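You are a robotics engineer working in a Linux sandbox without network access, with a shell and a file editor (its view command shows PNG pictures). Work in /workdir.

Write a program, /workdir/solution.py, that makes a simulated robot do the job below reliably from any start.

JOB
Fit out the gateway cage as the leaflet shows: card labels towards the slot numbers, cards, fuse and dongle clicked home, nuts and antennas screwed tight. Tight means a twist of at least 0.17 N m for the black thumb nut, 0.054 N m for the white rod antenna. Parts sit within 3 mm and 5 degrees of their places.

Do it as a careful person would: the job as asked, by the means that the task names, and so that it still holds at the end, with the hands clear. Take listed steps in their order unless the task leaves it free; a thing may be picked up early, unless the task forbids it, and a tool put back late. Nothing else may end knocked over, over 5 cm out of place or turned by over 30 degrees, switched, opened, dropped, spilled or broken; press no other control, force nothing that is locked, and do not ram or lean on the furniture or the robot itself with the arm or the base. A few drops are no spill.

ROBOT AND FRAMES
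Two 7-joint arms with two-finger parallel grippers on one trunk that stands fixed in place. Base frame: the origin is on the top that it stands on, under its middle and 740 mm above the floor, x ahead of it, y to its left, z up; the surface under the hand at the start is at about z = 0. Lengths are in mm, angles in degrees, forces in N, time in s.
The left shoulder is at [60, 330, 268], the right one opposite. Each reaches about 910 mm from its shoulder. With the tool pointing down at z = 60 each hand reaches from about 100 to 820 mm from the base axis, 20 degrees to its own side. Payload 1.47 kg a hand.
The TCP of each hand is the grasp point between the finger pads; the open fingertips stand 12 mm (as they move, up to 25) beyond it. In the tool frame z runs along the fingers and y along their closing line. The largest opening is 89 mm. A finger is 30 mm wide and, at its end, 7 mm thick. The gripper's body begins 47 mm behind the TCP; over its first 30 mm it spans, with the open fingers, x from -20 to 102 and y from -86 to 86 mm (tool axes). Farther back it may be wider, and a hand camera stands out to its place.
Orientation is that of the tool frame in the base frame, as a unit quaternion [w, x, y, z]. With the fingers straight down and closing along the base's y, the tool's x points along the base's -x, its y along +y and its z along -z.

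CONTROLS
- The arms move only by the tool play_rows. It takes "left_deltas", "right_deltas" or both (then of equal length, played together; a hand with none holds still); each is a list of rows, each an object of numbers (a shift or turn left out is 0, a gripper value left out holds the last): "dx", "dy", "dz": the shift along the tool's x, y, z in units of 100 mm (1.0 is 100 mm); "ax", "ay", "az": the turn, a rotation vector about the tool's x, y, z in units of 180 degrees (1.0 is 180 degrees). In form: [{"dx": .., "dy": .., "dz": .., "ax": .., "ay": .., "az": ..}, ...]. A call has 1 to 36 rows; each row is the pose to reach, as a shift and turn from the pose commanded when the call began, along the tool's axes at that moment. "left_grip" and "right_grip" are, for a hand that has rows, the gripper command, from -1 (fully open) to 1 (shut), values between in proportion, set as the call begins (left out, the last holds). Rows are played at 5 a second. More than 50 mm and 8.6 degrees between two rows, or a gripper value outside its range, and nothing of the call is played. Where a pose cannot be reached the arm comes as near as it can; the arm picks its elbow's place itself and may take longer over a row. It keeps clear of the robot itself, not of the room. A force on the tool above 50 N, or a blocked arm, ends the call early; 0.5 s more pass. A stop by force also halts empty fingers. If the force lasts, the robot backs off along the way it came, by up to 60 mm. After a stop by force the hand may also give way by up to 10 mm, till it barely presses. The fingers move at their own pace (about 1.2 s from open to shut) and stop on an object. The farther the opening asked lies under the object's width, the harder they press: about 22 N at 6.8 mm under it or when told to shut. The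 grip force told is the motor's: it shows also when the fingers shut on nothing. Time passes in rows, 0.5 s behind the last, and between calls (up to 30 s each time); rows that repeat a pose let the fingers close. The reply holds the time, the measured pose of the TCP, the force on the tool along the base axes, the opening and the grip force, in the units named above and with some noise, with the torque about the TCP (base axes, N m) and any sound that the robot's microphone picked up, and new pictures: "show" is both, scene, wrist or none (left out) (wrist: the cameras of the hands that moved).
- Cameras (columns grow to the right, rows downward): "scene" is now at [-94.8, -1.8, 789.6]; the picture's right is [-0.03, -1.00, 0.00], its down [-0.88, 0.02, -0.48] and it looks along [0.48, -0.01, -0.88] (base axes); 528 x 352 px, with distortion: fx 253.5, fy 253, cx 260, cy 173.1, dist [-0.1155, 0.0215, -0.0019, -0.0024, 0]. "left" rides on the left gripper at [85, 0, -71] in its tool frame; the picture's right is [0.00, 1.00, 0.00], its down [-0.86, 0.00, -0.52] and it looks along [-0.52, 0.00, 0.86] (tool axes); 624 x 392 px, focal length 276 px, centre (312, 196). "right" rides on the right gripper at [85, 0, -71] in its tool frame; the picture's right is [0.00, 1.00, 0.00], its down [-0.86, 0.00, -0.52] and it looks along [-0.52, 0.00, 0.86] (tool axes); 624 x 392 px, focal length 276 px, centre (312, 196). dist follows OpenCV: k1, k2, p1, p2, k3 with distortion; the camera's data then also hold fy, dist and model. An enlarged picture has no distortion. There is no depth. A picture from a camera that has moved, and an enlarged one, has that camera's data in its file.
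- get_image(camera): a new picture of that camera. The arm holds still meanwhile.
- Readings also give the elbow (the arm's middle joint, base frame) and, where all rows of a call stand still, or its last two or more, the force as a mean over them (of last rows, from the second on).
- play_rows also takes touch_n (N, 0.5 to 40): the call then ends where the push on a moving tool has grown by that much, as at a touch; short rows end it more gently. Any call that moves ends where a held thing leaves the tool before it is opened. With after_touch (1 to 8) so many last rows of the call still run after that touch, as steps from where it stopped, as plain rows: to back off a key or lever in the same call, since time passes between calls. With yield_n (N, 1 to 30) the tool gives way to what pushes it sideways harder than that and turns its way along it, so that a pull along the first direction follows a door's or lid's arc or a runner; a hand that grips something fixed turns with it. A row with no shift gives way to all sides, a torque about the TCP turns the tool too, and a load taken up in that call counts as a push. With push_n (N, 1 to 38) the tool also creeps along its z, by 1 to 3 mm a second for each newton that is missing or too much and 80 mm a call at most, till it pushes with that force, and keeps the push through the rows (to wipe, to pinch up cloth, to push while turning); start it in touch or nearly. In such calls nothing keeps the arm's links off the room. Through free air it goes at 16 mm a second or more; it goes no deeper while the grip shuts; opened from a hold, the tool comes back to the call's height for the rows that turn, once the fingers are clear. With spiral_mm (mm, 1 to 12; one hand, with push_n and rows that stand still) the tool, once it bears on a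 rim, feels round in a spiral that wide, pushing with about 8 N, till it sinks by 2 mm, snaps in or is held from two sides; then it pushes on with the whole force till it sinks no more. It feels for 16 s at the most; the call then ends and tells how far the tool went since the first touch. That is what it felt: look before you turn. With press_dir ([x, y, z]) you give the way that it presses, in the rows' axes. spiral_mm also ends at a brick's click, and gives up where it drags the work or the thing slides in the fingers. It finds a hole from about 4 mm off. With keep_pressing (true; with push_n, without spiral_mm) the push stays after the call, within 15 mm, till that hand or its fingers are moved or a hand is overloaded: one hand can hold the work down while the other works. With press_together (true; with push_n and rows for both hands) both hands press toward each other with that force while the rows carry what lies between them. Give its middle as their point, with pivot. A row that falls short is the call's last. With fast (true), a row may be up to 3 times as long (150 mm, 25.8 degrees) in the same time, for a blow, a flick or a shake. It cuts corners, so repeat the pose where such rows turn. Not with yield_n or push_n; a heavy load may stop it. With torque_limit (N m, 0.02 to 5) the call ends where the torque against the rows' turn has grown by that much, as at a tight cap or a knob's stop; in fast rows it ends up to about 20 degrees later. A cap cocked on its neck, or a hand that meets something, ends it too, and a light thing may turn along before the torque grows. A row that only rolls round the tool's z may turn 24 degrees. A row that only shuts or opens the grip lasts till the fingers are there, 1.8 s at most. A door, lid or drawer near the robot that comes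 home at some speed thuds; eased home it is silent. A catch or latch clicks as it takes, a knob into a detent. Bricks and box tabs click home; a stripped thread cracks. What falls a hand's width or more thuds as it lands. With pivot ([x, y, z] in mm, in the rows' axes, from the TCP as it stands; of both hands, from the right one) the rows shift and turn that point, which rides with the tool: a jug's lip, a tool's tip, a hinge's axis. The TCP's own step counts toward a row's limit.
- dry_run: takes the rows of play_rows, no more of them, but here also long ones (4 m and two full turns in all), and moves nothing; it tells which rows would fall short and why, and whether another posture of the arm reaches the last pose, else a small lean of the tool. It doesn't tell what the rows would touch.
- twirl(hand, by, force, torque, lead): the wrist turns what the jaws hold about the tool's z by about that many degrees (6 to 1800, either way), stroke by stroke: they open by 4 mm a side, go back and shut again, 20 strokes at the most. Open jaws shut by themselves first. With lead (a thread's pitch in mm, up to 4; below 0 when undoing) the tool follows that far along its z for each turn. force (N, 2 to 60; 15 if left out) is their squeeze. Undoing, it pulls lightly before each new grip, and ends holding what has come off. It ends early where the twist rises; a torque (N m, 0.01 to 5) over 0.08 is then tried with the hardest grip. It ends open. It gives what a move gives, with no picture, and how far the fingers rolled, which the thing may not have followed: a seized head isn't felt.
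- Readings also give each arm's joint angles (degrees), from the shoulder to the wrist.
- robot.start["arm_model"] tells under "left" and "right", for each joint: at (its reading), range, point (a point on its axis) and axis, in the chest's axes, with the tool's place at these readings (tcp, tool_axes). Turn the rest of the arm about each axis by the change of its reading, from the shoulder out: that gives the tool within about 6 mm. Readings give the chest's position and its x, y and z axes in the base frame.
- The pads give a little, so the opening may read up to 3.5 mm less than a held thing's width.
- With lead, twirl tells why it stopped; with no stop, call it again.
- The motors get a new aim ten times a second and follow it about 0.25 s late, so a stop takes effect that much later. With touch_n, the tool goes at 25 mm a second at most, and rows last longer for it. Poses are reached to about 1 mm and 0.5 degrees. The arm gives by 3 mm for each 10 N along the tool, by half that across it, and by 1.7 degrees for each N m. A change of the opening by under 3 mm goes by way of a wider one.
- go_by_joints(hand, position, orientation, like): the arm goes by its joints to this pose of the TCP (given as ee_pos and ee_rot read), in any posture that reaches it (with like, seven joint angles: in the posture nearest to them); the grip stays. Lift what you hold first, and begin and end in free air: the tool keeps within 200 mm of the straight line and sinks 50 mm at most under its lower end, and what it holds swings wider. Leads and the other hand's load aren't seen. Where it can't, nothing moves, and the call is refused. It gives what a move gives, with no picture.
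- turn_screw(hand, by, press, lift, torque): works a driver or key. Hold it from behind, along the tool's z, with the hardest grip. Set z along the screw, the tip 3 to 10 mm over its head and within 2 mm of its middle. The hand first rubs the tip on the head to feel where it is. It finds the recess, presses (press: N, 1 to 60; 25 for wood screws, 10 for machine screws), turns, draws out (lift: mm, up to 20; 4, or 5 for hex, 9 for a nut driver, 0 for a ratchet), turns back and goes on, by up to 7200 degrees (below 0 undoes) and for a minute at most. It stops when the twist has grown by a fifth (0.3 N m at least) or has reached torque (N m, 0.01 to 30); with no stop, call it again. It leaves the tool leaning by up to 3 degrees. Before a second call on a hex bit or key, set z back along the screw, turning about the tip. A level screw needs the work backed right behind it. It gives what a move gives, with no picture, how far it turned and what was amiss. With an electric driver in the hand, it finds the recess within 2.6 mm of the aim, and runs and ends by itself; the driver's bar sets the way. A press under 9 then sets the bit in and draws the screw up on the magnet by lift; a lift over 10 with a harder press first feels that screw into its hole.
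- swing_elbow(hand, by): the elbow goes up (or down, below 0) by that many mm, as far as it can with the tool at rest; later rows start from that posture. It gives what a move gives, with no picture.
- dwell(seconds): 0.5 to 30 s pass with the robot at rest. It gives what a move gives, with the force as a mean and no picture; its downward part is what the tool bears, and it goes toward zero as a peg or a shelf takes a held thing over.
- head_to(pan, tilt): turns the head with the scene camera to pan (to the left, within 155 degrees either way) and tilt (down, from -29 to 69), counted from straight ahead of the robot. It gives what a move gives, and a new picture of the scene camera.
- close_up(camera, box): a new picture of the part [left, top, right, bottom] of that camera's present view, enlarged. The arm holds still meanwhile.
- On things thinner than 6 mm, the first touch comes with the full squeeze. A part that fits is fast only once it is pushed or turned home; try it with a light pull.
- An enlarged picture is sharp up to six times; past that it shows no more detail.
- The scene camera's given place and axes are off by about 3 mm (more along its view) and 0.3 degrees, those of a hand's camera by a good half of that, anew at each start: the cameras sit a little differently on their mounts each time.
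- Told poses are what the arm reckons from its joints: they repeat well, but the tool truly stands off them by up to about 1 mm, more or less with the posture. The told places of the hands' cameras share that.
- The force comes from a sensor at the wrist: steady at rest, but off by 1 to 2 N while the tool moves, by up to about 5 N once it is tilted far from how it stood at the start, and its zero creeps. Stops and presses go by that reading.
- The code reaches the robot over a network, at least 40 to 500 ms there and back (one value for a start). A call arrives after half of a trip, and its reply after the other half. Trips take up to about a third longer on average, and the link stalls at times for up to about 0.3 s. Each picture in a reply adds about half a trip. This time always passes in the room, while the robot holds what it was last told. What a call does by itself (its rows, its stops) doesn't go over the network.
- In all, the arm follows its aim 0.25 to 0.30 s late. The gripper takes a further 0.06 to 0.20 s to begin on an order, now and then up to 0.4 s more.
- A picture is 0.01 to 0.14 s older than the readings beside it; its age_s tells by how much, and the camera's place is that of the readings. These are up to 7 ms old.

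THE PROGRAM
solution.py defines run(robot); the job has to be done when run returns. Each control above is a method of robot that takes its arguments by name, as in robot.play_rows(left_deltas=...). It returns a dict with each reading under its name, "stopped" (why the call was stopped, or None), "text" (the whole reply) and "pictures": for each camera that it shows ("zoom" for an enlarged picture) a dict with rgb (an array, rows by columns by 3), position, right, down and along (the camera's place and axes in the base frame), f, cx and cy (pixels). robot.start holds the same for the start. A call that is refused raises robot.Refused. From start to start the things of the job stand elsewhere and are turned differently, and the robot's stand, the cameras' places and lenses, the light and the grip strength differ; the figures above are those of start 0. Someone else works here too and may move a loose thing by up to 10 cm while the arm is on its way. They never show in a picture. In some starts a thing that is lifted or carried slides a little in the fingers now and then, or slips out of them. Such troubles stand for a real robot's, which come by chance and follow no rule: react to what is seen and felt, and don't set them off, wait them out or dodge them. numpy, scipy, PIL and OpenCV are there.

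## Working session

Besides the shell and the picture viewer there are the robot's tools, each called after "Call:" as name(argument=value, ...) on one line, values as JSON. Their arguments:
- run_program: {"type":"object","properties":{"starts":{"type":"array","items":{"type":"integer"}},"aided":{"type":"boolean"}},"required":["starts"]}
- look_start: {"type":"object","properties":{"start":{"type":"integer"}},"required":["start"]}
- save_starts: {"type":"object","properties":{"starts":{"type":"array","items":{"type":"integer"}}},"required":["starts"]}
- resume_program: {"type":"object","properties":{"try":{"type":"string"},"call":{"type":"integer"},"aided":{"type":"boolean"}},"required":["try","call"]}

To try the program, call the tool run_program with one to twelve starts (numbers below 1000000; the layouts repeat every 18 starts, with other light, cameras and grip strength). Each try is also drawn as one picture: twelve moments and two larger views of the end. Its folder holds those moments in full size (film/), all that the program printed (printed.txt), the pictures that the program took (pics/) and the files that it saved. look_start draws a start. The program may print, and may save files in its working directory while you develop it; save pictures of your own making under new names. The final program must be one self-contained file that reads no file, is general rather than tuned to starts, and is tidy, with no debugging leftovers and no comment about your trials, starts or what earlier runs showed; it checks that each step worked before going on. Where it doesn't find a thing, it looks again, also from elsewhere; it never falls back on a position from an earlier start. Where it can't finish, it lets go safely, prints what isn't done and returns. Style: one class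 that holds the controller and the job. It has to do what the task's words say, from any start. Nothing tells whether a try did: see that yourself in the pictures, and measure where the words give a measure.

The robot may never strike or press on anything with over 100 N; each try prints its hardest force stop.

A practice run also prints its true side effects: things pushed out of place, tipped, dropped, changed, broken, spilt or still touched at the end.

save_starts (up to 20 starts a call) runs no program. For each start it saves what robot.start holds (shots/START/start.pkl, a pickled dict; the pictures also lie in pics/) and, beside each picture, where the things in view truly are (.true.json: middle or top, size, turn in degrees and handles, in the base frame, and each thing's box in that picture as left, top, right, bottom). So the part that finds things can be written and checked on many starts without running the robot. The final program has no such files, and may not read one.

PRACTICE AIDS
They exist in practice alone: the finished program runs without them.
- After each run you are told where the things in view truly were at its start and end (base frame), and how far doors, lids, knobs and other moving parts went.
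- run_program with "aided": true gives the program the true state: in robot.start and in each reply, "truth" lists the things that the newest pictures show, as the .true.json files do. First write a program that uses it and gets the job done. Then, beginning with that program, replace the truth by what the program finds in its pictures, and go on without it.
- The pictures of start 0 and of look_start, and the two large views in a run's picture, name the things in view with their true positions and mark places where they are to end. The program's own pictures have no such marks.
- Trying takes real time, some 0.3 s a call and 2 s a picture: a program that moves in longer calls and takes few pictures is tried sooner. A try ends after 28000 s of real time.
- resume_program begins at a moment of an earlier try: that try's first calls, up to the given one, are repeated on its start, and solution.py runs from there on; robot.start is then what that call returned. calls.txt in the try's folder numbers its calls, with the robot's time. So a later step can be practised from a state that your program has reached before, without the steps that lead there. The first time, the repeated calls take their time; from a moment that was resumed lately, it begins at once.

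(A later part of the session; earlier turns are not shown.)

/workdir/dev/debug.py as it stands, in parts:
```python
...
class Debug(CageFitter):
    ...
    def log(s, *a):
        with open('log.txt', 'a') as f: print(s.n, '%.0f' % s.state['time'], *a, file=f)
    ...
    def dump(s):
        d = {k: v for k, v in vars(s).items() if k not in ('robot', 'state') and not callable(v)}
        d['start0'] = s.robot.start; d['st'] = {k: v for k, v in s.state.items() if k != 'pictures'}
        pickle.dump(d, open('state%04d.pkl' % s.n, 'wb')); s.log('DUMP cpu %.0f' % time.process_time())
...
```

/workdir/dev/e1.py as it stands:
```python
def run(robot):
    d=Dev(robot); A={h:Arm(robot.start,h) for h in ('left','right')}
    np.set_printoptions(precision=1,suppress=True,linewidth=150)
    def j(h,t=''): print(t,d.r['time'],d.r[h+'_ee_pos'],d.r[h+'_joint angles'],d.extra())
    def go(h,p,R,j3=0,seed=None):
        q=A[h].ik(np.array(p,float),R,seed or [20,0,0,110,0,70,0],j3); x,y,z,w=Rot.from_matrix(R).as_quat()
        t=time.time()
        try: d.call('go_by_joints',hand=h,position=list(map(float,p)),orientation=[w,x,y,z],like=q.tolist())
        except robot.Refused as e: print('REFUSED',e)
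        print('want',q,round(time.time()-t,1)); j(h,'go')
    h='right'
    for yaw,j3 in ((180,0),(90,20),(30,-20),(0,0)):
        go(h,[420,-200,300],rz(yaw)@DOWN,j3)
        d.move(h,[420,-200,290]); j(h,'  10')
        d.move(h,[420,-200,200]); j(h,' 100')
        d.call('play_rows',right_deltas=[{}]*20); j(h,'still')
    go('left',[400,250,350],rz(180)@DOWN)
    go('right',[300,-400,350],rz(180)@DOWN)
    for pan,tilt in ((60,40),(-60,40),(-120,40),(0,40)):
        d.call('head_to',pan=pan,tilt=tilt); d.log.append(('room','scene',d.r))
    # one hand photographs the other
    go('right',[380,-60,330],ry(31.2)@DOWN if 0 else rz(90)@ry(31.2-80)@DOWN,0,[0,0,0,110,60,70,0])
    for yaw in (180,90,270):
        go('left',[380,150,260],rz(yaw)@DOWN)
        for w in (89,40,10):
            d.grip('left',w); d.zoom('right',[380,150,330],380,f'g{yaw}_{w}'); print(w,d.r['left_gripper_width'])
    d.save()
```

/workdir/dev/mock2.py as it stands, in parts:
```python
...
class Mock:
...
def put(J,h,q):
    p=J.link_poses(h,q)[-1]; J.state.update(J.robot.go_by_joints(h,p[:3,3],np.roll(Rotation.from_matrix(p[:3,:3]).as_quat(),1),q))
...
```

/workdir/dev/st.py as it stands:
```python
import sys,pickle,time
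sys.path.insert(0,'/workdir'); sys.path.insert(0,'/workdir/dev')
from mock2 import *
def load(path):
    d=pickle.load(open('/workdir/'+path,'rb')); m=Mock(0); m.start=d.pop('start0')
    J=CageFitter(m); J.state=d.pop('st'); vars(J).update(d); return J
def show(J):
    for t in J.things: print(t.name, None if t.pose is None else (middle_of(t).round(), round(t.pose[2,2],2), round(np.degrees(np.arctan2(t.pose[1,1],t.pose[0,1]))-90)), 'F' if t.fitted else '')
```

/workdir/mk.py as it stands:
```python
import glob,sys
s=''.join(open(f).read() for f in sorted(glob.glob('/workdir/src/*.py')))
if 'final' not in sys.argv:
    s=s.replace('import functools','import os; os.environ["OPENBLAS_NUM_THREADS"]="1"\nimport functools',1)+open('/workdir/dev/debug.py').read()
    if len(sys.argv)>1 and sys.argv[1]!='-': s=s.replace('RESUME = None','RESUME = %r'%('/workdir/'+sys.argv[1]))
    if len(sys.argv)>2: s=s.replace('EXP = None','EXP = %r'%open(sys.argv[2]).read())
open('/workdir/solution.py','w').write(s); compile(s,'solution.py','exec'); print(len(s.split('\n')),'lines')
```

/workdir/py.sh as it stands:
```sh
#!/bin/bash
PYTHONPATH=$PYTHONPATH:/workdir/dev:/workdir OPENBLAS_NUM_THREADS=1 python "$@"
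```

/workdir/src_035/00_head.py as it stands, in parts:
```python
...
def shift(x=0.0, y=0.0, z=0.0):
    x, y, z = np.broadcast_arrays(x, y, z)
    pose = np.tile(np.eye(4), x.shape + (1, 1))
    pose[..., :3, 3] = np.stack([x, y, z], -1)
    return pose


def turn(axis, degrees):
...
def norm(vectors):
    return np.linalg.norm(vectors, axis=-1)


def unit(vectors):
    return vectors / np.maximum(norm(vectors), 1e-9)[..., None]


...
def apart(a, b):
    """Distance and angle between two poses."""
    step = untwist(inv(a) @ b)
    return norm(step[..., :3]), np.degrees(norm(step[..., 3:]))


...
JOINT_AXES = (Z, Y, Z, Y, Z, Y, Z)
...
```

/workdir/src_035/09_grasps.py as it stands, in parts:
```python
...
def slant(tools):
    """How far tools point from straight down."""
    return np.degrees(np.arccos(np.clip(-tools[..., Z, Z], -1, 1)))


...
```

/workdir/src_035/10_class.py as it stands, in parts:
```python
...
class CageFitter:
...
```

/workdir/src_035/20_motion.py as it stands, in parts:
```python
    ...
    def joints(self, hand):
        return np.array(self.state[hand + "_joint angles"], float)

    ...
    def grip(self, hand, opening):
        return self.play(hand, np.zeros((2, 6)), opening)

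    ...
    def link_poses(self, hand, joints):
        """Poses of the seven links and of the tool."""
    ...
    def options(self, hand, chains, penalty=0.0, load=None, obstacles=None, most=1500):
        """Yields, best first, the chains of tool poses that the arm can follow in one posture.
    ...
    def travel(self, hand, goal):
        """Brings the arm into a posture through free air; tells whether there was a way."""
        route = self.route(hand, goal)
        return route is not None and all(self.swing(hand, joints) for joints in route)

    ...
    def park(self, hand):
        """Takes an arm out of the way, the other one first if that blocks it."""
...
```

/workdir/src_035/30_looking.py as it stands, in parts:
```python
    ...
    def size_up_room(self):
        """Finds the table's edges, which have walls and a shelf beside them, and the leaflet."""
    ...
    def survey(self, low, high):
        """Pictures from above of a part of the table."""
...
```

```bash
cd /workdir && cat dev/t17.py; echo ----; cat dev/t18.py; echo ----; cat dev/x5.py; cat res.sh; cat dev/mock2.py
```

```text
import sys,glob,re,pickle
sys.path.insert(0,'/workdir')
from solution import *
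from mock2 import Mock
J=CageFitter(Mock(0))
D=[]
for f in sorted(glob.glob('runs/*/log.txt')):
    q={'l':None,'r':None}; last='l'; hold={'l':0,'r':0}; part=''
    L=open(f).read().split('\n')
    for i,l in enumerate(L):
        if ' PART ' in l: part=l.split(' PART ')[1][:6]
        m=re.match(r'(\d+) (\d+)\s+\. (go_b|play|twir|swin) (l|r) \[([^\]]*)\].* w (\S+) (\S+)',l)
        if m:
            h=last=m[4]; hold[h]=float(m[6])>0.8 and float(m[7])>5
            if m[3]=='go_b':
                g=np.array(m[5].split(),float)
                if q[h] is not None: D.append((f,int(m[1]),h,q[h],g,0,hold[h],part))
                q[h]=g
            elif m[3]=='play' and abs(np.array(m[5].split(),float)).max()<1: pass
            else: q[h]=None
        m=re.match(r'(\d+) (\d+) REFUSED go_by_joints \[([^\]]*)\]',l)
        if m and q[last] is not None:
            nx=next((re.match(r'\d+ \d+\s+\. go_b (l|r)',x)[1] for x in L[i:] if ' . go_b' in x),last)
            if nx==last: D.append((f,int(m[1]),last,q[last],np.array(m[3].split(),float),1,hold[last],part))
R=[];seen=set()
for f,n,h,a,b,r,hd,part in D:
    k=(h,tuple(a),tuple(b))
    if k in seen: continue
    seen.add(k)
    hand='left' if h=='l' else 'right'
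    Q=np.linspace(a,b,60); LP=J.link_poses(hand,Q); P=LP[-1]; p=P[:,:3,3]
    d=unit(p[-1]-p[0]); t=np.clip((p-p[0])@d,0,norm(p[-1]-p[0])); dev=norm(p-p[0]-t[:,None]*d).max()
    g=P[:,2,:3]; tilt=np.degrees(np.arccos(np.clip(g@g[0],-1,1)))
    R.append(Record(run=f[5:-8],n=n,h=h,a=a,b=b,r=r,hd=hd,part=part,dev=dev,exc=tilt.max()-tilt[-1],tilt=tilt[-1],ang=apart(P[0],P[-1])[1],dist=apart(P[0],P[-1])[0],cross=a[5]*b[5]<0,p=p,dz=p[-1,2]-p[0,2]))
pickle.dump(R,open('data/gbj.pkl','wb'))
for hd in (0,1):
  for c in (0,1): X_=[x.r for x in R if x.hd==hd and x.cross==c]; print('held',hd,'cross',c,sum(X_),len(X_))
def sh(x): print(x.run[:3]+x.run[9:],x.n,x.h,x.part,x.a.astype(int),x.b.astype(int),'dev %.0f exc %.0f tilt %.0f ang %.0f dist %.0f'%(x.dev,x.exc,x.tilt,x.ang,x.dist))
print('refused empty'); [sh(x) for x in R if x.r and not x.hd and x.n%3==0]
print('accepted held cross'); [sh(x) for x in R if not x.r and x.hd and x.cross]
print('refused held'); [sh(x) for x in [x for x in R if x.r and x.hd][::8]]
----
import sys,pickle
sys.path.insert(0,'/workdir')
from solution import *
from mock2 import Mock
J=CageFitter(Mock(0))
R=pickle.load(open('data/gbj.pkl','rb'))
def jac(hand,Q):
    P=J.link_poses(hand,Q); t=P[-1][:,:3,3]
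    return np.stack([np.hstack([np.cross(P[i][:,:3,a],t-P[i][:,:3,3])/1000,P[i][:,:3,a]*.3]) for i,a in enumerate(JOINT_AXES)],-1)
F=[];Yv=[]
for x in R:
    a,b=x[3:5]
    if a[5]*b[5]>=0: continue
    hand='left' if x[2]=='l' else 'right'
    Q=np.linspace(a,b,80); s=np.linalg.svd(jac(hand,Q),compute_uv=False)[:,-1]
    c=a+(b-a)*a[5]/(a[5]-b[5]); P=J.link_poses(hand,Q)[-1]
    F.append([s.min(),*abs(c),*abs(b-a),a[5],b[5],*x[6:],*apart(P[0],P[-1]),P[0,2,3],P[-1,2,3],abs(a[4]),abs(b[4]),int(x[0][:3])]); Yv.append(x[5])
F=np.array(F);Yv=np.array(Yv)
names=['smin']+['c%d'%i for i in range(1,8)]+['d%d'%i for i in range(1,8)]+'a6 b6 dev sink slm sl0 sl1 dist ang z0 z1 a5 b5 run'.split()
from scipy.stats import mannwhitneyu
for n,f in zip(names,F.T): print(n,'%.2f'%(mannwhitneyu(f[Yv==1],f[Yv==0])[0]/(Yv.sum()*(1-Yv).sum())),end='; ')
print()
for lo,hi in ((-200,-40),(-40,-25),(-25,-12),(-12,0),(0,12),(12,25),(25,40),(40,200)):
    print((lo,hi),*['%2d/%2d'%(Yv[m].sum(),m.sum()) for l2,h2 in ((0,12),(12,25),(25,40),(40,60),(60,200)) for m in [(F[:,15]>=lo)&(F[:,15]<hi)&(abs(F[:,16])>=l2)&(abs(F[:,16])<h2)]])
print(J.arms['left'].limits)
----
def go(h,q):
    q=np.array(q,float); pose=s.link_poses(h,q)[-1]; x,y,z,w=Rotation.from_matrix(pose[:3,:3]).as_quat().tolist()
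    try: s.call("go_by_joints",hand=h,position=pose[:3,3].tolist(),orientation=[w,x,y,z],like=q.tolist()); return True
    except s.robot.Refused as e: return False
def pieces(h,q,step):
    a=s.joints(h)
    return ''.join(str(int(go(h,p))) for p in np.linspace(a,q,int(abs(a-q).max()/step)+2)[1:])
def rows(h,q):
    a=s.joints(h); P=s.link_poses(h,np.linspace(a,q,25)[1:])[-1]
    s.play(h,[untwist(inv(s.tool(h))@p) for p in P]); return s.joints(h)-q
h='left'
go('right',PARKED['right']); go(h,PARKED[h])
T=shift(189,-47,170)@turn(Z,90)@turn(X,180)
j,st=s.postures(h,T); s.grip(h,40); go(h,j[st.argmin()])
s.glide(h,shift(z=-140)@T,pace=15,touch_n=6); s.grip(h,0); s.glide(h,T,pace=15)
s.log('RES held',s.opening(h))
for a,b in (([72,-20,-15,138,124,-19,-54],[61,-13,-9,121,79,17,-37]),([92,-45,-13,148,110,-16,83],[66,-35,-3,131,60,30,61]),([105,15,-82,121,-95,-15,39],[70,9,-36,108,-47,30,66])):
    a,b=np.array(a,float),np.array(b,float)
    s.log('RES to b',go(h,b) or pieces(h,b,6),s.joints(h)-b)
    for step in (100,20,12,6):
        for q in (a,b):
            if abs(s.joints(h)-q).max()>6: s.log('RES',step,int(q[5]),pieces(h,q,step),s.joints(h)-q)
    for q in (a,b): s.log('RES rows',int(q[5]),rows(h,q))
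s.log('RES held',s.opening(h))
#!/bin/bash
# res.sh RUN N [exp] : build for resume at state N, print the call number
python mk.py runs/$1/state$(printf %04d $2).pkl $3
echo call $(( $2 - $(awk -v n=$2 '$1<=n && /REFUSED/' runs/$1/log.txt | wc -l) ))
"""kinematic check of the planning with true poses"""
import sys,os,pickle,time
sys.path.insert(0,'/workdir')
from solution import *
class Mock:
    class Refused(Exception): pass
    def __init__(s,n): s.start=pickle.load(open(f'/workdir/shots/{n}/start.pkl','rb'))
    def go_by_joints(s,hand,position,orientation,like):
        return {hand+'_ee_pos':position,hand+'_ee_rot':orientation,hand+'_joint angles':like,'stopped':None}
RM=pickle.load(open('/workdir/data/room.pkl','rb'))
import solution
def setup(n):
    J=CageFitter(Mock(n)); lo,hi,L=RM[n]; L=shift(-3,0,4)@L@turn(Y,54-LEAFLET_SLOPE)
    solution.table_corners=lambda p:np.array([lo,hi]); solution.leaflet_pose=lambda *a:L; solution.straightened=lambda p:p
    J.robot.head_to=lambda **k:{'pictures':{'scene':0}}; J.size_up_room()
    G=pickle.load(open(f'/workdir/data/gt{n}.pkl','rb'))
    for t in J.things:
        for i,g in enumerate(G):
            if g[0]==t.kind: t.pose=G.pop(i)[1]; break
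    ox,oy=round((lo[0]+50)/50)*50,round((lo[1]+756)/50)*50
    J.trays[0].pose=shift(356+ox,225+oy)@turn(Z,-90);J.trays[1].pose=shift(356+ox,-345+oy)@turn(Z,-90)
    b=J.steps[9]; b.pose=shift(z=11.5)@levelled(b.pose)
    return J
def put(J,h,q):
    p=J.link_poses(h,q)[-1]; J.state.update(J.robot.go_by_joints(h,p[:3,3],np.roll(Rotation.from_matrix(p[:3,:3]).as_quat(),1),q))
def plan_all(J,n):
    out=[]; t0=time.time()
    for t in J.steps:
        if t.pose is None: continue
        try:
            O=J.pick_options(t)
            for o in O[:80:8]:
                J.park(OTHER[o.hand]); J.state[o.hand+'_gripper_width']=o.grasp.opening
                if J.travel(o.hand,o.joints[0]): break
            else: raise RuntimeError('NOPICK%d'%(len(O)))
            h=o.hand; put(J,h,o.joints[2]); J.held[h]=Record(thing=t,mount=inv(o.grasp.settled),width=o.grasp.width); J.state[h+'_gripper_width']=o.grasp.width; tag=h[0]+'%.0f'%o.cost+'f'*int(o.joints[1][5]<0)
            if not J.ready_to_fit(h):
                for a,b,g in itertools.islice(J.meetings(h),0,20,5):
                    J.state[b.hand+'_gripper_width']=g.opening
                    if J.travel(h,a.joints[0]) and J.travel(b.hand,b.joints[0]): break
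                else: raise RuntimeError('NOMEET '+tag)
                put(J,h,a.joints[1]);put(J,b.hand,b.joints[1]);J.held[h]=None;J.held[b.hand]=Record(thing=t,mount=inv(g.pose),width=g.width);J.park(h);h=b.hand;tag+='>%.0f'%(a.cost+b.cost)
            elif slant(o.grasp.pose)>1: tag+='/%.0f'%slant(o.grasp.pose)
            J.rise=lambda h:0; J.carry_over(h)
            if t.kind in TIGHT:
                J.held[h]=None; t.pose=J.seat_of(t)@shift(z=4); O=J.pick_options(t); tag+='T'+(O[0].hand[0]+'%.0f'%O[0].cost if O else '!!')
        except RuntimeError as e: tag='!!%s %s'%(e,middle_of(t).round())
        out.append(t.kind[:3]+':'+tag); J.held=dict.fromkeys(HANDS); t.pose=None; t.fitted=True; J.cage.shape=combined(J.cage.shape,t.shape,t.seat)
    print(n,' '.join(out),'t%.0f'%(time.time()-t0),flush=True)
if __name__=='__main__':
  for n in map(int,sys.argv[1:]): plan_all(setup(n),n)
```

```bash
cd /workdir && cat runs/035_start78/pics/001_scene.json | head -c 600; echo; cat > /tmp/a.py <<'E'
from st import *
import json
np.set_printoptions(precision=1,suppress=True,linewidth=200)
J=load('runs/035_start78/state0299.pkl')
for t in J.things: t.pose=None
J.random=np.random.default_rng(0)
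def pic(k):
    d=json.load(open('/workdir/runs/035_start78/pics/%03d_scene.json'%k)); d['rgb']=cv2.imread('/workdir/runs/035_start78/pics/%03d_scene.png'%k)[...,::-1].copy(); return d
it=iter((1,2,3))
J.robot.head_to=lambda **k:{'pictures':{'scene':pic(next(it))}}
J.size_up_room(); print(J.table)
put(J,'left',np.array([9,-32,0,72,0,115,-60.])); put(J,'right',np.array([-23,-32,0,72,-1,115,-59.]))
J.state['left_gripper_width']=J.state['right_gripper_width']=0
sw=J.swing
def swing(h,g):
    if h=='left': print(h,g,J.link_poses(h,g)[-1][:3,3])
    return sw(h,g)
J.swing=swing; J.snap=lambda h:0
J.survey(*J.table + [[130, 170], [-130, -170]])
E
./py.sh /tmp/a.py
```

```text
{"position": [-107.1, 44.3, 794.0], "right": [0.642, -0.7667, 0.0], "down": [-0.65, -0.5442, -0.5305], "along": [0.4067, 0.3405, -0.8477], "f": 308.7, "cx": 260.0, "cy": 173.1, "fy": 308.2, "dist": [-0.1155, 0.0215, -0.0019, -0.0024, 0], "model": "radial", "age_s": 0.028}
[[-108. -896.]
 [ 696.  492.]]
left [ 15.8 -27.6   6.4  94.9 -49.1  53.3 -26.6] [491.9 257.3 748.5]
left [  13.4  -25.9   17.   127.9 -128.   -15.7   30.9] [407.6  -8.3 406.6]
left [  30.1  -18.4   20.   143.  -152.4  -76.3   36.2] [ 63.4 147.3 237.3]
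left [  -2.2  -27.8   12.   121.8 -126.2  -45.9   -1.4] [392.2  75.2 439.3]
left [ 15.5 -37.3  14.6 137.9 -36.4  39.6 -61.7] [465.2 161.6 424.4]
left [   8.5  -49.9   15.   151.1   23.9   90.2 -135.4] [210.2 177.5 247.1]
left [  18.9  -20.2    0.   133.2   13.1   78.8 -134.9] [346.2 177.5 247.1]
left [   9.7   -5.7    0.   120.3   16.9   72.3 -116.5] [460.1 199.5 247.1]
left [  6.8   7.2   0.  106.9  18.8  65.1 -91.1] [566.  207.6 247.1]
left [ -6.3 -13.8   0.  138.2  28.6  35.7 -56.9] [530.1 342.7 237.3]
left [ 19.9 -14.5   0.  129.1 -16.9  72.2 116.1] [430.  261.7 247.1]
left [  4.2 -30.3  15.  140.   -4.3  82.  137.4] [324.1 269.8 247.1]
left [ -1.6 -54.   15.  152.1   5.1  96.8 155.6] [210.2 291.9 247.1]
left [  8. -32.   0.  72.   0. 115.  60.] [281.1 299.1 664.9]
```

```bash
cd /workdir && cat > dev/x8.py <<'E'
seed=int(os.getcwd().split('start')[-1]); rng=np.random.default_rng(seed)
s.size_up_room()
h='left'
s.park('right'); s.park('left'); s.grip(h,0 if seed%2 else 40)
D=[]
call=s.call
def logged(control,**k):
    if control!='go_by_joints': return call(control,**k)
    a,t=s.joints(h),s.state['time']
    try: r=call(control,**k)
    except s.robot.Refused: D.append((a,np.array(k['like']),None,0)); raise
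    D.append((a,np.array(k['like']),s.joints(h),s.state['time']-t)); return r
s.call=logged
s.swing(h,np.array([8,-32,0,72,0,115,-60.])); s.swing(h,np.array([15.8,-27.6,6.4,94.9,-49.1,53.3,-26.6])); s.park(h)
t0=time.time()
while len(D)<330 and time.time()-t0<1000:
    T=shift(rng.uniform(50,520),rng.uniform(-100,600),rng.uniform(230,330))@turn(Z,rng.uniform(0,360))@turn(Y,180-rng.uniform(0,55))@turn(Z,rng.uniform(0,360))
    o=next(s.options(h,T[None,None]),None)
    if o is None or o.cost>120: continue
    try:
        s.travel(h,o.joints[0])
        if rng.random()<.4: s.park(h)
    except RuntimeError as e: s.log('ERR',e)
pickle.dump(D,open('D.pkl','wb'))
E
python mk.py - dev/x8.py
```

```text
2071 lines
```

Call:
run_program(starts=[13,49,85], aided=true)

```text
start 13: the program ran to its end; ended at 974 s after 336 calls; force stops 0; side effects: none; picture: runs/036_start13/film.png
truly, at the start (base frame, mm): gateway cage middle [336.0, 240.0, 51.0], turned -90.0 degrees; white dust filter middle [408.0, -121.0, 48.0], turned -90.0 degrees; fan cassette middle [379.0, -224.0, 44.0], turned -83.0 degrees; lock bar middle [264.0, 525.0, 16.0], turned -90.0 degrees; red supply card middle [480.0, 189.0, 8.0], turned 151.0 degrees; green input card middle [178.0, 136.0, 8.0], turned -116.0 degrees; yellow radio card middle [434.0, 589.0, 28.0], turned 5.0 degrees; black logic card middle [153.0, -28.0, 8.0], turned -162.0 degrees; blue network card middle [408.0, 445.0, 48.0], turned -90.0 degrees; orange radio card middle [408.0, 525.0, 48.0], turned -90.0 degrees; black thumb nut middle [348.0, 390.0, 9.0], turned -104.0 degrees; black thumb nut middle [512.0, 362.0, 9.0], turned -48.0 degrees; brown fuse carrier middle [395.0, 84.0, 17.0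], turned -167.0 degrees; purple licence dongle middle [286.0, -70.0, 26.0], turned -90.0 degrees; white rod antenna middle [286.0, 35.0, 36.0], turned -90.0 degrees; white rod antenna middle [286.0, -15.0, 36.0], turned -90.0 degrees
truly, at the end (base frame, mm): gateway cage middle [336.0, 240.0, 51.0], turned -90.0 degrees; white dust filter middle [408.0, -121.0, 48.0], turned -90.0 degrees; fan cassette middle [379.0, -224.0, 44.0], turned -83.0 degrees; lock bar middle [264.0, 525.0, 16.0], turned -90.0 degrees; red supply card middle [480.0, 189.0, 8.0], turned 151.0 degrees; green input card middle [178.0, 136.0, 8.0], turned -116.0 degrees; yellow radio card middle [434.0, 589.0, 28.0], turned 5.0 degrees; black logic card middle [153.0, -28.0, 8.0], turned -162.0 degrees; blue network card middle [408.0, 445.0, 48.0], turned -90.0 degrees; orange radio card middle [408.0, 525.0, 48.0], turned -90.0 degrees; black thumb nut middle [348.0, 390.0, 9.0], turned -104.0 degrees; black thumb nut middle [512.0, 362.0, 9.0], turned -48.0 degrees; brown fuse carrier middle [395.0, 84.0, 17.0], turned -167.0 degrees; purple licence dongle middle [286.0, -70.0, 26.0], turned -90.0 degrees; white rod antenna middle [286.0, 35.0, 36.0], turned -90.0 degrees; white rod antenna middle [286.0, -15.0, 36.0], turned -90.0 degrees

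start 49: the program ran to its end; ended at 989 s after 336 calls; force stops 0; side effects: none; picture: runs/036_start49/film.png
truly, at the start (base frame, mm): gateway cage middle [336.0, 240.0, 51.0], turned -90.0 degrees; white dust filter middle [408.0, -121.0, 48.0], turned -90.0 degrees; fan cassette middle [379.0, -224.0, 44.0], turned -83.0 degrees; lock bar middle [264.0, 525.0, 16.0], turned -90.0 degrees; red supply card middle [480.0, 189.0, 8.0], turned 151.0 degrees; green input card middle [178.0, 136.0, 8.0], turned -116.0 degrees; yellow radio card middle [434.0, 589.0, 28.0], turned 5.0 degrees; black logic card middle [153.0, -28.0, 8.0], turned -162.0 degrees; blue network card middle [408.0, 445.0, 48.0], turned -90.0 degrees; orange radio card middle [408.0, 525.0, 48.0], turned -90.0 degrees; black thumb nut middle [348.0, 390.0, 9.0], turned -104.0 degrees; black thumb nut middle [512.0, 362.0, 9.0], turned -48.0 degrees; brown fuse carrier middle [395.0, 84.0, 17.0], turned -167.0 degrees; purple licence dongle middle [286.0, -70.0, 26.0], turned -90.0 degrees; white rod antenna middle [286.0, 35.0, 36.0], turned -90.0 degrees; white rod antenna middle [286.0, -15.0, 36.0], turned -90.0 degrees
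truly, at the end (base frame, mm): gateway cage middle [336.0, 240.0, 51.0], turned -90.0 degrees; white dust filter middle [408.0, -121.0, 48.0], turned -90.0 degrees; fan cassette middle [379.0, -224.0, 44.0], turned -83.0 degrees; lock bar middle [264.0, 525.0, 16.0], turned -90.0 degrees; red supply card middle [480.0, 189.0, 8.0], turned 151.0 degrees; green input card middle [178.0, 136.0, 8.0], turned -116.0 degrees; yellow radio card middle [434.0, 589.0, 28.0], turned 5.0 degrees; black logic card middle [153.0, -28.0, 8.0], turned -162.0 degrees; blue network card middle [408.0, 445.0, 48.0], turned -90.0 degrees; orange radio card middle [408.0, 525.0, 48.0], turned -90.0 degrees; black thumb nut middle [348.0, 390.0, 9.0], turned -104.0 degrees; black thumb nut middle [512.0, 362.0, 9.0], turned -48.0 degrees; brown fuse carrier middle [395.0, 84.0, 17.0], turned -167.0 degrees; purple licence dongle middle [286.0, -70.0, 26.0], turned -90.0 degrees; white rod antenna middle [286.0, 35.0, 36.0], turned -90.0 degrees; white rod antenna middle [286.0, -15.0, 36.0], turned -90.0 degrees

start 85: the program ran to its end; ended at 979 s after 336 calls; force stops 0; side effects: none; picture: runs/036_start85/film.png
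truly, at the start (base frame, mm): gateway cage middle [336.0, 240.0, 51.0], turned -90.0 degrees; white dust filter middle [408.0, -121.0, 48.0], turned -90.0 degrees; fan cassette middle [379.0, -224.0, 44.0], turned -83.0 degrees; lock bar middle [264.0, 525.0, 16.0], turned -90.0 degrees; red supply card middle [480.0, 189.0, 8.0], turned 151.0 degrees; green input card middle [178.0, 136.0, 8.0], turned -116.0 degrees; yellow radio card middle [434.0, 589.0, 28.0], turned 5.0 degrees; black logic card middle [153.0, -28.0, 8.0], turned -162.0 degrees; blue network card middle [408.0, 445.0, 48.0], turned -90.0 degrees; orange radio card middle [408.0, 525.0, 48.0], turned -90.0 degrees; black thumb nut middle [348.0, 390.0, 9.0], turned -104.0 degrees; black thumb nut middle [512.0, 362.0, 9.0], turned -48.0 degrees; brown fuse carrier middle [395.0, 84.0, 17.0], turned -167.0 degrees; purple licence dongle middle [286.0, -70.0, 26.0], turned -90.0 degrees; white rod antenna middle [286.0, 35.0, 36.0], turned -90.0 degrees; white rod antenna middle [286.0, -15.0, 36.0], turned -90.0 degrees
truly, at the end (base frame, mm): gateway cage middle [336.0, 240.0, 51.0], turned -90.0 degrees; white dust filter middle [408.0, -121.0, 48.0], turned -90.0 degrees; fan cassette middle [379.0, -224.0, 44.0], turned -83.0 degrees; lock bar middle [264.0, 525.0, 16.0], turned -90.0 degrees; red supply card middle [480.0, 189.0, 8.0], turned 151.0 degrees; green input card middle [178.0, 136.0, 8.0], turned -116.0 degrees; yellow radio card middle [434.0, 589.0, 28.0], turned 5.0 degrees; black logic card middle [153.0, -28.0, 8.0], turned -162.0 degrees; blue network card middle [408.0, 445.0, 48.0], turned -90.0 degrees; orange radio card middle [408.0, 525.0, 48.0], turned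 -90.0 degrees; black thumb nut middle [348.0, 390.0, 9.0], turned -104.0 degrees; black thumb nut middle [512.0, 362.0, 9.0], turned -48.0 degrees; brown fuse carrier middle [395.0, 84.0, 17.0], turned -167.0 degrees; purple licence dongle middle [286.0, -70.0, 26.0], turned -90.0 degrees; white rod antenna middle [286.0, 35.0, 36.0], turned -90.0 degrees; white rod antenna middle [286.0, -15.0, 36.0], turned -90.0 degrees
```

```bash
cd /workdir && cat > /tmp/a.py <<'E'
from st import *
import glob
np.set_printoptions(precision=0,suppress=True,linewidth=200)
J=CageFitter(Mock(0)); h='left'
D=sum([pickle.load(open(f,'rb')) for f in sorted(glob.glob('/workdir/runs/036*/D.pkl'))],[])
print(len(D),sum(d[2] is None for d in D))
print(D[1])
def lev(q): return norm(J.link_poses(h,q)[5][...,:2,3]-J.arms[h].shoulder[:2])
dev=np.array([abs(d[1]-d[2]).max() for d in D if d[2] is not None]); print(np.percentile(dev,[50,90,99,100]))
for a,b,c,t in D:
    if c is None or abs(b-c).max()>9:
        print(a.round().astype(int),b.round().astype(int),None if c is None else (c-b).round().astype(int),'lev %.0f %.0f'%(lev(a),lev(b)),'t %.1f'%t)
A=np.array([(abs(c-a).max(),t) for a,b,c,t in D if c is not None])
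E
./py.sh /tmp/a.py
```

```text
990 15
(array([  9., -32.,  -0.,  72.,  -0., 115., -60.]), array([ 16., -28.,   6.,  95., -49.,  53., -27.]), None, 0)
[  1.   5. 111. 186.]
[  9 -32   0  72   0 115 -60] [ 16 -28   6  95 -49  53 -27] None lev 50 200 t 0.0
[  9 -32   0  72   0 115 -60] [ 19 -47 -10 108  69  24 -79] [ 98  -6   4 -28  16 -87 -83] lev 50 104 t 4.3
[  40   30    5   64   -5   90 -106] [ -14   -3    0  114   -2   75 -166] [ 13   0 -12   0  -1   0   0] lev 537 383 t 2.3
[  9 -32   0  72   0 115 -60] [ -6 -40 -13 104  68  31  43] [  78   -3  -12  -39   64  -78 -108] lev 51 148 t 4.2
[  8 -32   0  72   0 115  -2] [ 11 -35 -10 110 -70  26 -72] [-78   7  42 -34 -83 -60 112] lev 50 193 t 4.1
[  8 -32   0  72   0 115 -60] [ 44 -29  -9  98  59  50 -42] [ 132   -5  -35  -68   62 -124 -130] lev 50 205 t 5.3
[  9 -32   0  72   0 115 -60] [ 16 -28   6  95 -49  53 -27] None lev 50 200 t 0.0
[ 13 -25   0 131   8 124 -38] [ 48 -71  -3 116 -12 112 -60] None lev 275 73 t 0.0
[ 31 -48  -1 123  -2 118 -49] [ 48 -71  -3 116 -12 112 -60] [ -46  134 -172  -15   -1   51  132] lev 131 73 t 5.0
[  9 -32   0  72  -1 115 -60] [ 37 -37  -9 101  61  43 -81] [ -43   34   10  -47 -160 -116  186] lev 51 151 t 4.6
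[  8 -32   0  72   0 115  60] [ 64 -43  -9 114  51  27  27] [  81   -3  -13  -34   64  -81 -104] lev 49 146 t 5.4
[-40 -10   0 116 -10 101  -5] [ 70   0   0 116  -9  98 -68] [-14   0  14   0   0   0   0] lev 350 393 t 3.0
[  7 -32   0  72   1 115  60] [-37 -26 -10 107 -71  26  -5] None lev 52 249 t 0.0
[  7 -32   0  72   1 115  60] [-15 -29  -5  89 -35  70  27] [ 64 -10 -20  -3 -40  27  15] lev 52 166 t 3.3
[ 49 -39 -25  86 -75  98  43] [-37 -26 -10 107 -71  26  -5] [-110  -10   55  -31  -49  -68   92] lev 165 249 t 4.8
[  6 -32   0  72   1 115  59] [-11 -35  10 112 -58  30   3] None lev 49 202 t 0.0
[  6 -32   0  72   1 115  59] [ -2 -33   5  92 -28  72  31] [ 93 -10 -25  -5 -58  43  22] lev 49 138 t 2.7
[ 91 -43 -20  87 -86 116  53] [-11 -35  10 112 -58  30   3] [-88 -12  24 -34 -63 -81 103] lev 133 202 t 4.7
[  7 -32   0  72   0 115  59] [  9 -33   9 103 -49  40  79] [  41   34  -15  -52  165 -109 -185] lev 50 188 t 5.7
[  7 -32   0  72   1 115  59] [-60 -32  16 108 -85  16  75] None lev 50 218 t 0.0
[  7 -32   0  72   1 115  59] [-27 -32   8  90 -42  65  67] [ 56   0 -20  -3 -33  24  12] lev 50 145 t 2.5
[ 29 -32 -12  87 -75  89  78] [-60 -32  16 108 -85  16  75] [-63 -16  18 -18 -27 -45  61] lev 138 218 t 3.8
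[  -9  -19  -16  131    4   65 -148] [ 48   2   0 106  13  64   4] [-16   0  16   0  -1   0   1] lev 305 414 t 3.8
[  7 -32   0  72   0 115  59] [ 17 -32   9 108  58  37  51] [ 110    4  -57  -43   83  -89 -120] lev 50 207 t 5.2
[  33   12    3  101   11   60 -152] [ -8  -2   0 109 -16  76 -54] [ 12   0 -12   0   0   0   0] lev 458 392 t 2.9
[  9 -32   0  72   0 115 -53] [-11 -31  -9 110 -61  35 -98] [  71   62 -123  -40  -79  -84  115] lev 49 222 t 5.4
[ 13 -20  35 117  21  79 163] [ 49   1   0 114   1  66 -48] [-19   0  19   0   0   0   0] lev 325 400 t 4.9
[-12  -8  -8 120 -70  14  -6] [ 27   0   0 107   4  90  16] [-15   0  15   0   0   0   0] lev 358 401 t 2.5
[ 10 -32   0  72  -1 115 -59] [ 16 -28   6  95 -49  53 -27] None lev 50 200 t 0.0
[  8 -32   0  72   0 115 -27] [ 48 -30 -23 103 -71  30 -35] [-120    9   74  -40  -76  -71  114] lev 50 236 t 4.4
[  7 -32   0  72   0 115  18] [-30 -35  10 112 -60  31 -61] [-77  -4  31 -38 -86 -75 117] lev 49 196 t 4.4
[  8 -32   0  72   0 115 -53] [  32  -35   13  122  -84   24 -109] None lev 50 224 t 0.0
[  8 -32   0  72   0 115 -53] [ 20 -33   6  97 -42  69 -81] None lev 50 159 t 0.0
[ 20 -33   7  97 -42  69 -81] [  32  -35   13  122  -84   24 -109] [-59 -12  30 -24 -68 -46  95] lev 160 224 t 3.1
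[  8 -32   0  72   0 115  32] [ -4 -12  12 104  81   8  20] None lev 50 338 t 0.0
[  8 -32   0  72   0 115  32] [  2 -22   6  88  40  61  26] None lev 50 223 t 0.0
[ -3 -12  12 104  81   8  20] [-12   0  20 125 131 -59  16] [ 9  0 -9  0  0  0  0] lev 338 379 t 2.3
[  6 -32   0  72   1 115  59] [  4 -37 -10 113  66  22  -7] None lev 49 184 t 0.0
[  6 -32   0  72   1 115  59] [  5 -35  -5  93  34  68  26] [-50  -1  17  -3  32  21 -15] lev 49 127 t 2.5
[-45 -36  12  90  65  89  11] [  4 -37 -10 113  66  22  -7] [ 83 -14 -18 -26  40 -69 -83] lev 121 184 t 3.9
[20 17  2 93 34 89 97] [ -63    0    0  116   28   98 -130] [ 15   0 -15   0   0   0   0] lev 483 394 t 5.4
[-14 -33  19 161 142 -66  -3] [ -4 -32  11 121  79  15  -2] None lev 207 234 t 0.0
[ 66  28   0  80 -24 109 128] [-37   4   0 112  -3 107 -74] [ 10   0 -10   0   0   0   0] lev 534 414 t 5.0
[  8 -32   0  72   0 115 -60] [ 16 -39 -10 115  50  32 -20] None lev 51 178 t 0.0
[  8 -32   0  72   0 115 -60] [ 12 -36  -5  94  25  73 -40] [-78  -6  22  -5  49  34 -23] lev 51 125 t 2.7
[-66 -41  17  89  74 107 -63] [ 16 -39 -10 115  50  32 -20] [  99  -13  -16  -33   53  -97 -101] lev 120 178 t 4.6
[  7 -32   0  72   0 115  59] [  9 -27  15 103 -70  36  45] None lev 49 237 t 0.0
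[  7 -32   0  72   0 115  59] [  8 -30   8  88 -35  76  52] [ 28   1 -12  -2 -16   9   8] lev 49 155 t 3.0
[ 36 -29  -4  86 -50  84  60] [  9 -27  15 103 -70  36  45] [  20   29    8  -37  166 -100 -184] lev 150 237 t 4.9
```

```bash
cd /workdir && cat > /tmp/a.py <<'E'
from st import *
import glob
np.set_printoptions(precision=0,suppress=True,linewidth=200)
J=CageFitter(Mock(0)); h='left'
D=sum([pickle.load(open(f,'rb')) for f in sorted(glob.glob('/workdir/runs/036*/D.pkl'))],[])
R=[]
for a,b,c,t in D:
    Q=np.linspace(a,b,40); LP=J.link_poses(h,Q); P=LP[-1]
    bad=2 if c is None else int(norm(J.link_poses(h,c)[3][:3,3]-LP[3][-1,:3,3])>40)
    R.append((bad,slant(P[0]),slant(P[-1]),slant(P).max(),P[0,2,3],P[-1,2,3],P[:,2,3].max()-P[[0,-1],2,3].max(),abs(a-b)[:6].max(),apart(P[0],P[-1])[1],t,*b))
R=np.array(R)
print('bad sl0 sl1 slmax z0 z1 over step ang t')
for r in R[R[:,0]>0]: print(r[:10].round().astype(int),end=' ')
print('\ngood with sl1>55 & z>550')
for r in R[(R[:,0]==0)&(R[:,2]>55)&(R[:,5]>550)]: print(r.round().astype(int))
print(np.percentile(R[R[:,0]==0][:,6],[50,90,95,99,100]))
for lo,hi in ((0,5),(5,10),(10,20),(20,30),(30,40),(40,60),(60,300)):
    m=(R[:,6]>=lo)&(R[:,6]<hi); print(lo,hi,(R[m,0]>0).sum(),m.sum())
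E
./py.sh /tmp/a.py
```

```text
bad sl0 sl1 slmax z0 z1 over step ang t
[  2  25  77  77 665 748   0  62  55   0] [  1  25 111 111 666 856   4  92  94   4] [  1  25 105 105 666 832   2  84 169   4] [  1  25  92  92 666 743  11  89 125   4] [  1  25  84  84 665 756   0  65  80   5] [  2  25  77  77 665 748   0  62  55   0] [  2  50  23  50 321 512   0  46  87   0] [  1  14  23  23 406 512   0  23  42   5] [  1  25  94  94 665 806   0  72  81   5] [  1  25  94  94 665 761   4  88  88   5] [  2  25  88  88 665 706  22  90 107   0] [  1  25  58  58 665 709   0  45  53   3] [  1  58  88  88 710 706  46  85  68   5] [  2  25  88  88 666 711  15  85 111   0] [  1  25  57  57 666 706   0  43  49   3] [  1  57  88  88 706 711  54 102  65   5] [  1  25  84  84 665 755   0  75  63   6] [  2  25 104 104 665 754  51  99  98   0] [  1  25  72  72 665 770   0  50  68   2] [  1  72 104 105 770 754  58  89  52   4] [  1  25  81  81 666 710   5  78  66   5] [  1  25  80  80 665 686  13  79  88   5] [  2  25  77  77 665 748   0  62  55   0] [  1  25  88  88 665 742   7  85  84   4] [  1  25  89  89 666 722  12  84 122   4] [  2  25  93  93 664 639  50  91 158   0] [  2  25  65  65 664 705   0  46  66   0] [  1  65  93  93 705 639   9  46  92   3] [  2  25  86  86 665 623  51 108  85   0] [  2  25  64  64 665 712   0  54  46   0] [  2  25  96  96 665 744  22  93  72   0] [  1  25  64  64 665 735   0  47  49   2] [  1  64  96  96 735 744  35  67  39   4] [  2  45  86  86 238 629   0  81 117   0] [  2  25  85  85 665 704  10  83  96   0] [  1  25  56  56 665 698   0  42  43   3] [  1  55  85  85 698 704  33  82  56   5] [  2  25  93  93 666 741  12  79  98   0] [  1  25  59  59 666 720   0  39  44   3] [  1  59  93  93 721 741  19  48  57   5] 
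good with sl1>55 & z>550
[  0  49  77  77 702 748   0  31  29   2  16 -28   6  95 -49  53 -27]
[  0   4  77  77 304 590   0  64  87   4  55 -27  -6 120  55  17 -79]
[  0  30 111 115 314 856   0  96 125   3  19 -47 -10 108  69  23 -79]
[  0  15  96  96 323 743   0  59 104   4  31 -42 -10 115  68  33 -49]
[  0 105  97 105 832 655   0  86 102   4 -13 -44 -19 120 102 -11  94]
[  0  40  84  96 273 752   0  90  96   3 -24 -32  13 101 -55  49  78]
[  0  19  87  87 302 586   0  92  82   3   4 -35 -11 132 -76 -13  50]
[  0  44  97 105 327 810   0 116 117   3  -3 -40  -8 106 -64  29  90]
[  0  50  85  96 323 755   0 101 147   3  13 -35  -9 104 -59  40 -99]
[  0  37  80  92 298 602  14  92 133   3 -26 -39  13 127 -53  23 142]
[  0   7  99  99 299 740   0  86 103   3  43  -9  -4  89  86  10 -83]
[  0  42  80  87 316 597   7  87  93   3  42   1  -6  93  63  12 -24]
[  0  49  77  77 703 748   0  31  29   2  16 -28   6  95 -49  53 -27]
[  0  17  84  84 289 605   0  62 104   3 -23 -34  -9 124  72  31  34]
[  0  34 113 113 292 804   0  75 121   3  -5 -46 -11 113  88  20 -53]
[  0  39  96 108 316 819   2 100 134   3  -6 -41  -9 103 -71  41 -74]
[  0  38  82  93 253 732   0  85 127   3  17 -26  -9  98  60  52  44]
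[  0  41  75  90 272 728   1 112  84   3 -24 -28  -8  97 -52  50 -60]
[  0  48  84  95 321 755   0 102 119   3  10 -33   8 103 -49  40  79]
[   0   49   80   85  247  685    0  107  133    3  -10  -31   -9  110  -61   36 -101]
[  0  52  72  80 266 653   0  82  83   2   6 -32  -8 111 -55  45  78]
[  0  33  92  92 246 692   0  72 114   2   5 -27  11 110 -75  25 -74]
[  0  49  77  77 703 748   0  31  29   2  16 -28   6  95 -49  53 -27]
[   0   49   85   85  276  570    0   73  117    2   76  -28  -34  119 -106  -13  -63]
[  0  85  88  93 570 736   0  44  65   2  53 -29 -23 103 -71  29 -62]
[  0   5  94  94 253 641   0  69 111   2  -4 -34 -27 113 102  -6 -86]
[  0  94 102 106 641 819   0  39  59   3   0 -33 -18  99  68  34 -77]
[  0  42  65  65 675 705   0  23  38   1  20 -33   6  97 -42  69 -81]
[   0   29  104  104  324  734    0   71   89    3  -38  -39  -12  114 -104   -5  -79]
[  0  42  64  64 686 712   0  27  24   2   2 -22   6  88  40  61  26]
[  0  64  86  86 711 623   5  54  56   2  -4 -12  12 104  81   8  20]
[  0  30  96  98 244 743   0  98 135   4   3 -37 -10 113  66  22 -30]
[  0  67  86  86 403 629   0  41  56   2  -4 -32  11 121  79  15  -2]
[  0  50  78  91 298 723   0  88 110   3  18 -34  -8 104  49  50 -35]
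[  0  17  86  86 292 623   0  79  96   2 -81 -37   8 127 -63   9 -21]
[  0   2  77  88 319 595  18 109 121   3 -58 -25   8 117 -58  22  79]
[  0  27  95  95 235 670   0  63 105   2   9 -26  18 111 -86  17  38]
[  0.   5.  17.  77. 210.]
0 5 21 875
5 10 2 29
10 20 7 33
20 30 2 15
30 40 2 10
40 60 6 16
60 300 0 12
```

```bash
cd /workdir && cat > /tmp/a.py <<'E'
from st import *
import glob
np.set_printoptions(precision=0,suppress=True,linewidth=200)
J=CageFitter(Mock(0)); h='left'
D=sum([pickle.load(open(f,'rb')) for f in sorted(glob.glob('/workdir/runs/036*/D.pkl'))],[])
def jac(Q):
    P=J.link_poses(h,Q); t=P[-1][:,:3,3]
    return np.stack([np.hstack([np.cross(P[i][:,:3,a],t-P[i][:,:3,3])/1000,P[i][:,:3,a]*.3]) for i,a in enumerate(JOINT_AXES)],-1)
def feat(a,b):
    Q=np.linspace(a,b,40); LP=J.link_poses(h,Q); P=LP[-1]; p=P[:,:3,3]
    z=np.array([L[:,2,3] for L in LP])
    d=unit(p[-1]-p[0]); t=np.clip((p-p[0])@d,0,norm(p[-1]-p[0])); dev=norm(p-p[0]-t[:,None]*d).max()
    s=np.linalg.svd(jac(Q),compute_uv=False)[:,-1]
    return [*(z[3:,0]-z[3:].min(1)),dev,*apart(P[0],P[-1]),1000*s[0],1000*s.min(),1000*s[-1],p[0,2],p[-1,2]]
G,B,A=[],[],[]
for a,b,c,t in D:
    bad=2 if c is None else int(norm(J.link_poses(h,c)[3][:3,3]-J.link_poses(h,b)[3][:3,3])>40)
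    (B if bad else G).append(feat(a,b))
    if bad==1: A.append(feat(a,c))
print('sink 4 5 6 7 tcp, dev dist ang s0 smin s1 z0 z1')
for n,M in (('good',G),('bad',B),('alt',A)):
    print(n); print(np.percentile(M,[0,5,50,95,100],axis=0).round().astype(int))
G=np.array(G); B=np.array(B)
print(G[(G[:,6]<260)&(G[:,7]>40)&(G[:,11]>450)].round().astype(int)[:25])
E
./py.sh /tmp/a.py
```

```text
sink 4 5 6 7 tcp, dev dist ang s0 smin s1 z0 z1
good
[[  0   0   0   0   0   0   0   0   7   1   6 230 230]
 [  0   0   0   0   0   8 102  28  56   8  64 238 239]
 [  0   0   0   0  11  66 402  89 119  86 119 310 310]
 [ 73 373 373 413 418 146 564 166 163 148 163 666 665]
 [154 445 445 470 542 370 713 180 182 177 182 856 856]]
bad
[[  0   0   0   0   0   8  96  39  85   9  39 238 512]
 [  0   0   0   0   0   9 100  43  85  56  56 402 617]
 [  1 117 117  52   0  47 240  70  86  85  98 665 721]
 [ 42 178 178 138  26 137 376 127 116 107 112 721 808]
 [142 231 231 167  65 167 591 169 182 153 153 770 856]]
alt
[[  0   1   1   1   0  21  96  39  85   1   7 406 512]
 [  0   7   7   3   0  34  97  43  85   2  34 665 649]
 [ 14  42  42  54   0 307 229  66  86  21  63 666 735]
 [ 55 107 107 129  56 410 313 125 113  86 113 732 827]
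 [ 57 170 170 160  69 453 338 169 168  86 163 770 855]]
[[  0   1   1   0   0   0   0 120  85  85  86 665 665]
 [  8   0   0   0  83  53 231  62 107  86  86 748 665]
 [  0   0   0  71 130  23 236  62 119 119 145 455 324]
 [  0   0   0   1 191 111 214  94  83  83  86 856 665]
 [  6  24  24 109 174  39 233  43  71   8 108 473 299]
 [  0   0   0   0  90  41 252  88 105  86  86 755 665]
 [  0   0   0   0   0   0   1 120  86  86  86 665 665]
 [  7   0   0   0  83  53 231  62 107  86  86 748 665]
 [  0   0   0   0 138 149 249 119  64  64  86 803 665]
 [ 10   0   0   0  68  44 257  70 111  86  86 733 665]
 [  0   0   0   0  90  67 229  63 108  86  86 755 665]
 [  0   0   0   0   0   0   1 120  85  85  86 665 665]
 [  8   0   0   0  84  53 231  62 107  86  86 748 665]
 [  0 141 141 144  89  48 233  56 100  39  39 711 623]
 [  0   0   0   0  78 121 240  93  78  78  86 743 665]
 [  0   0   0   0  57  35 215  63 114  86  86 722 665]
 [ 10  40  40 107 187  31 214 104  70  70 143 450 263]]
```

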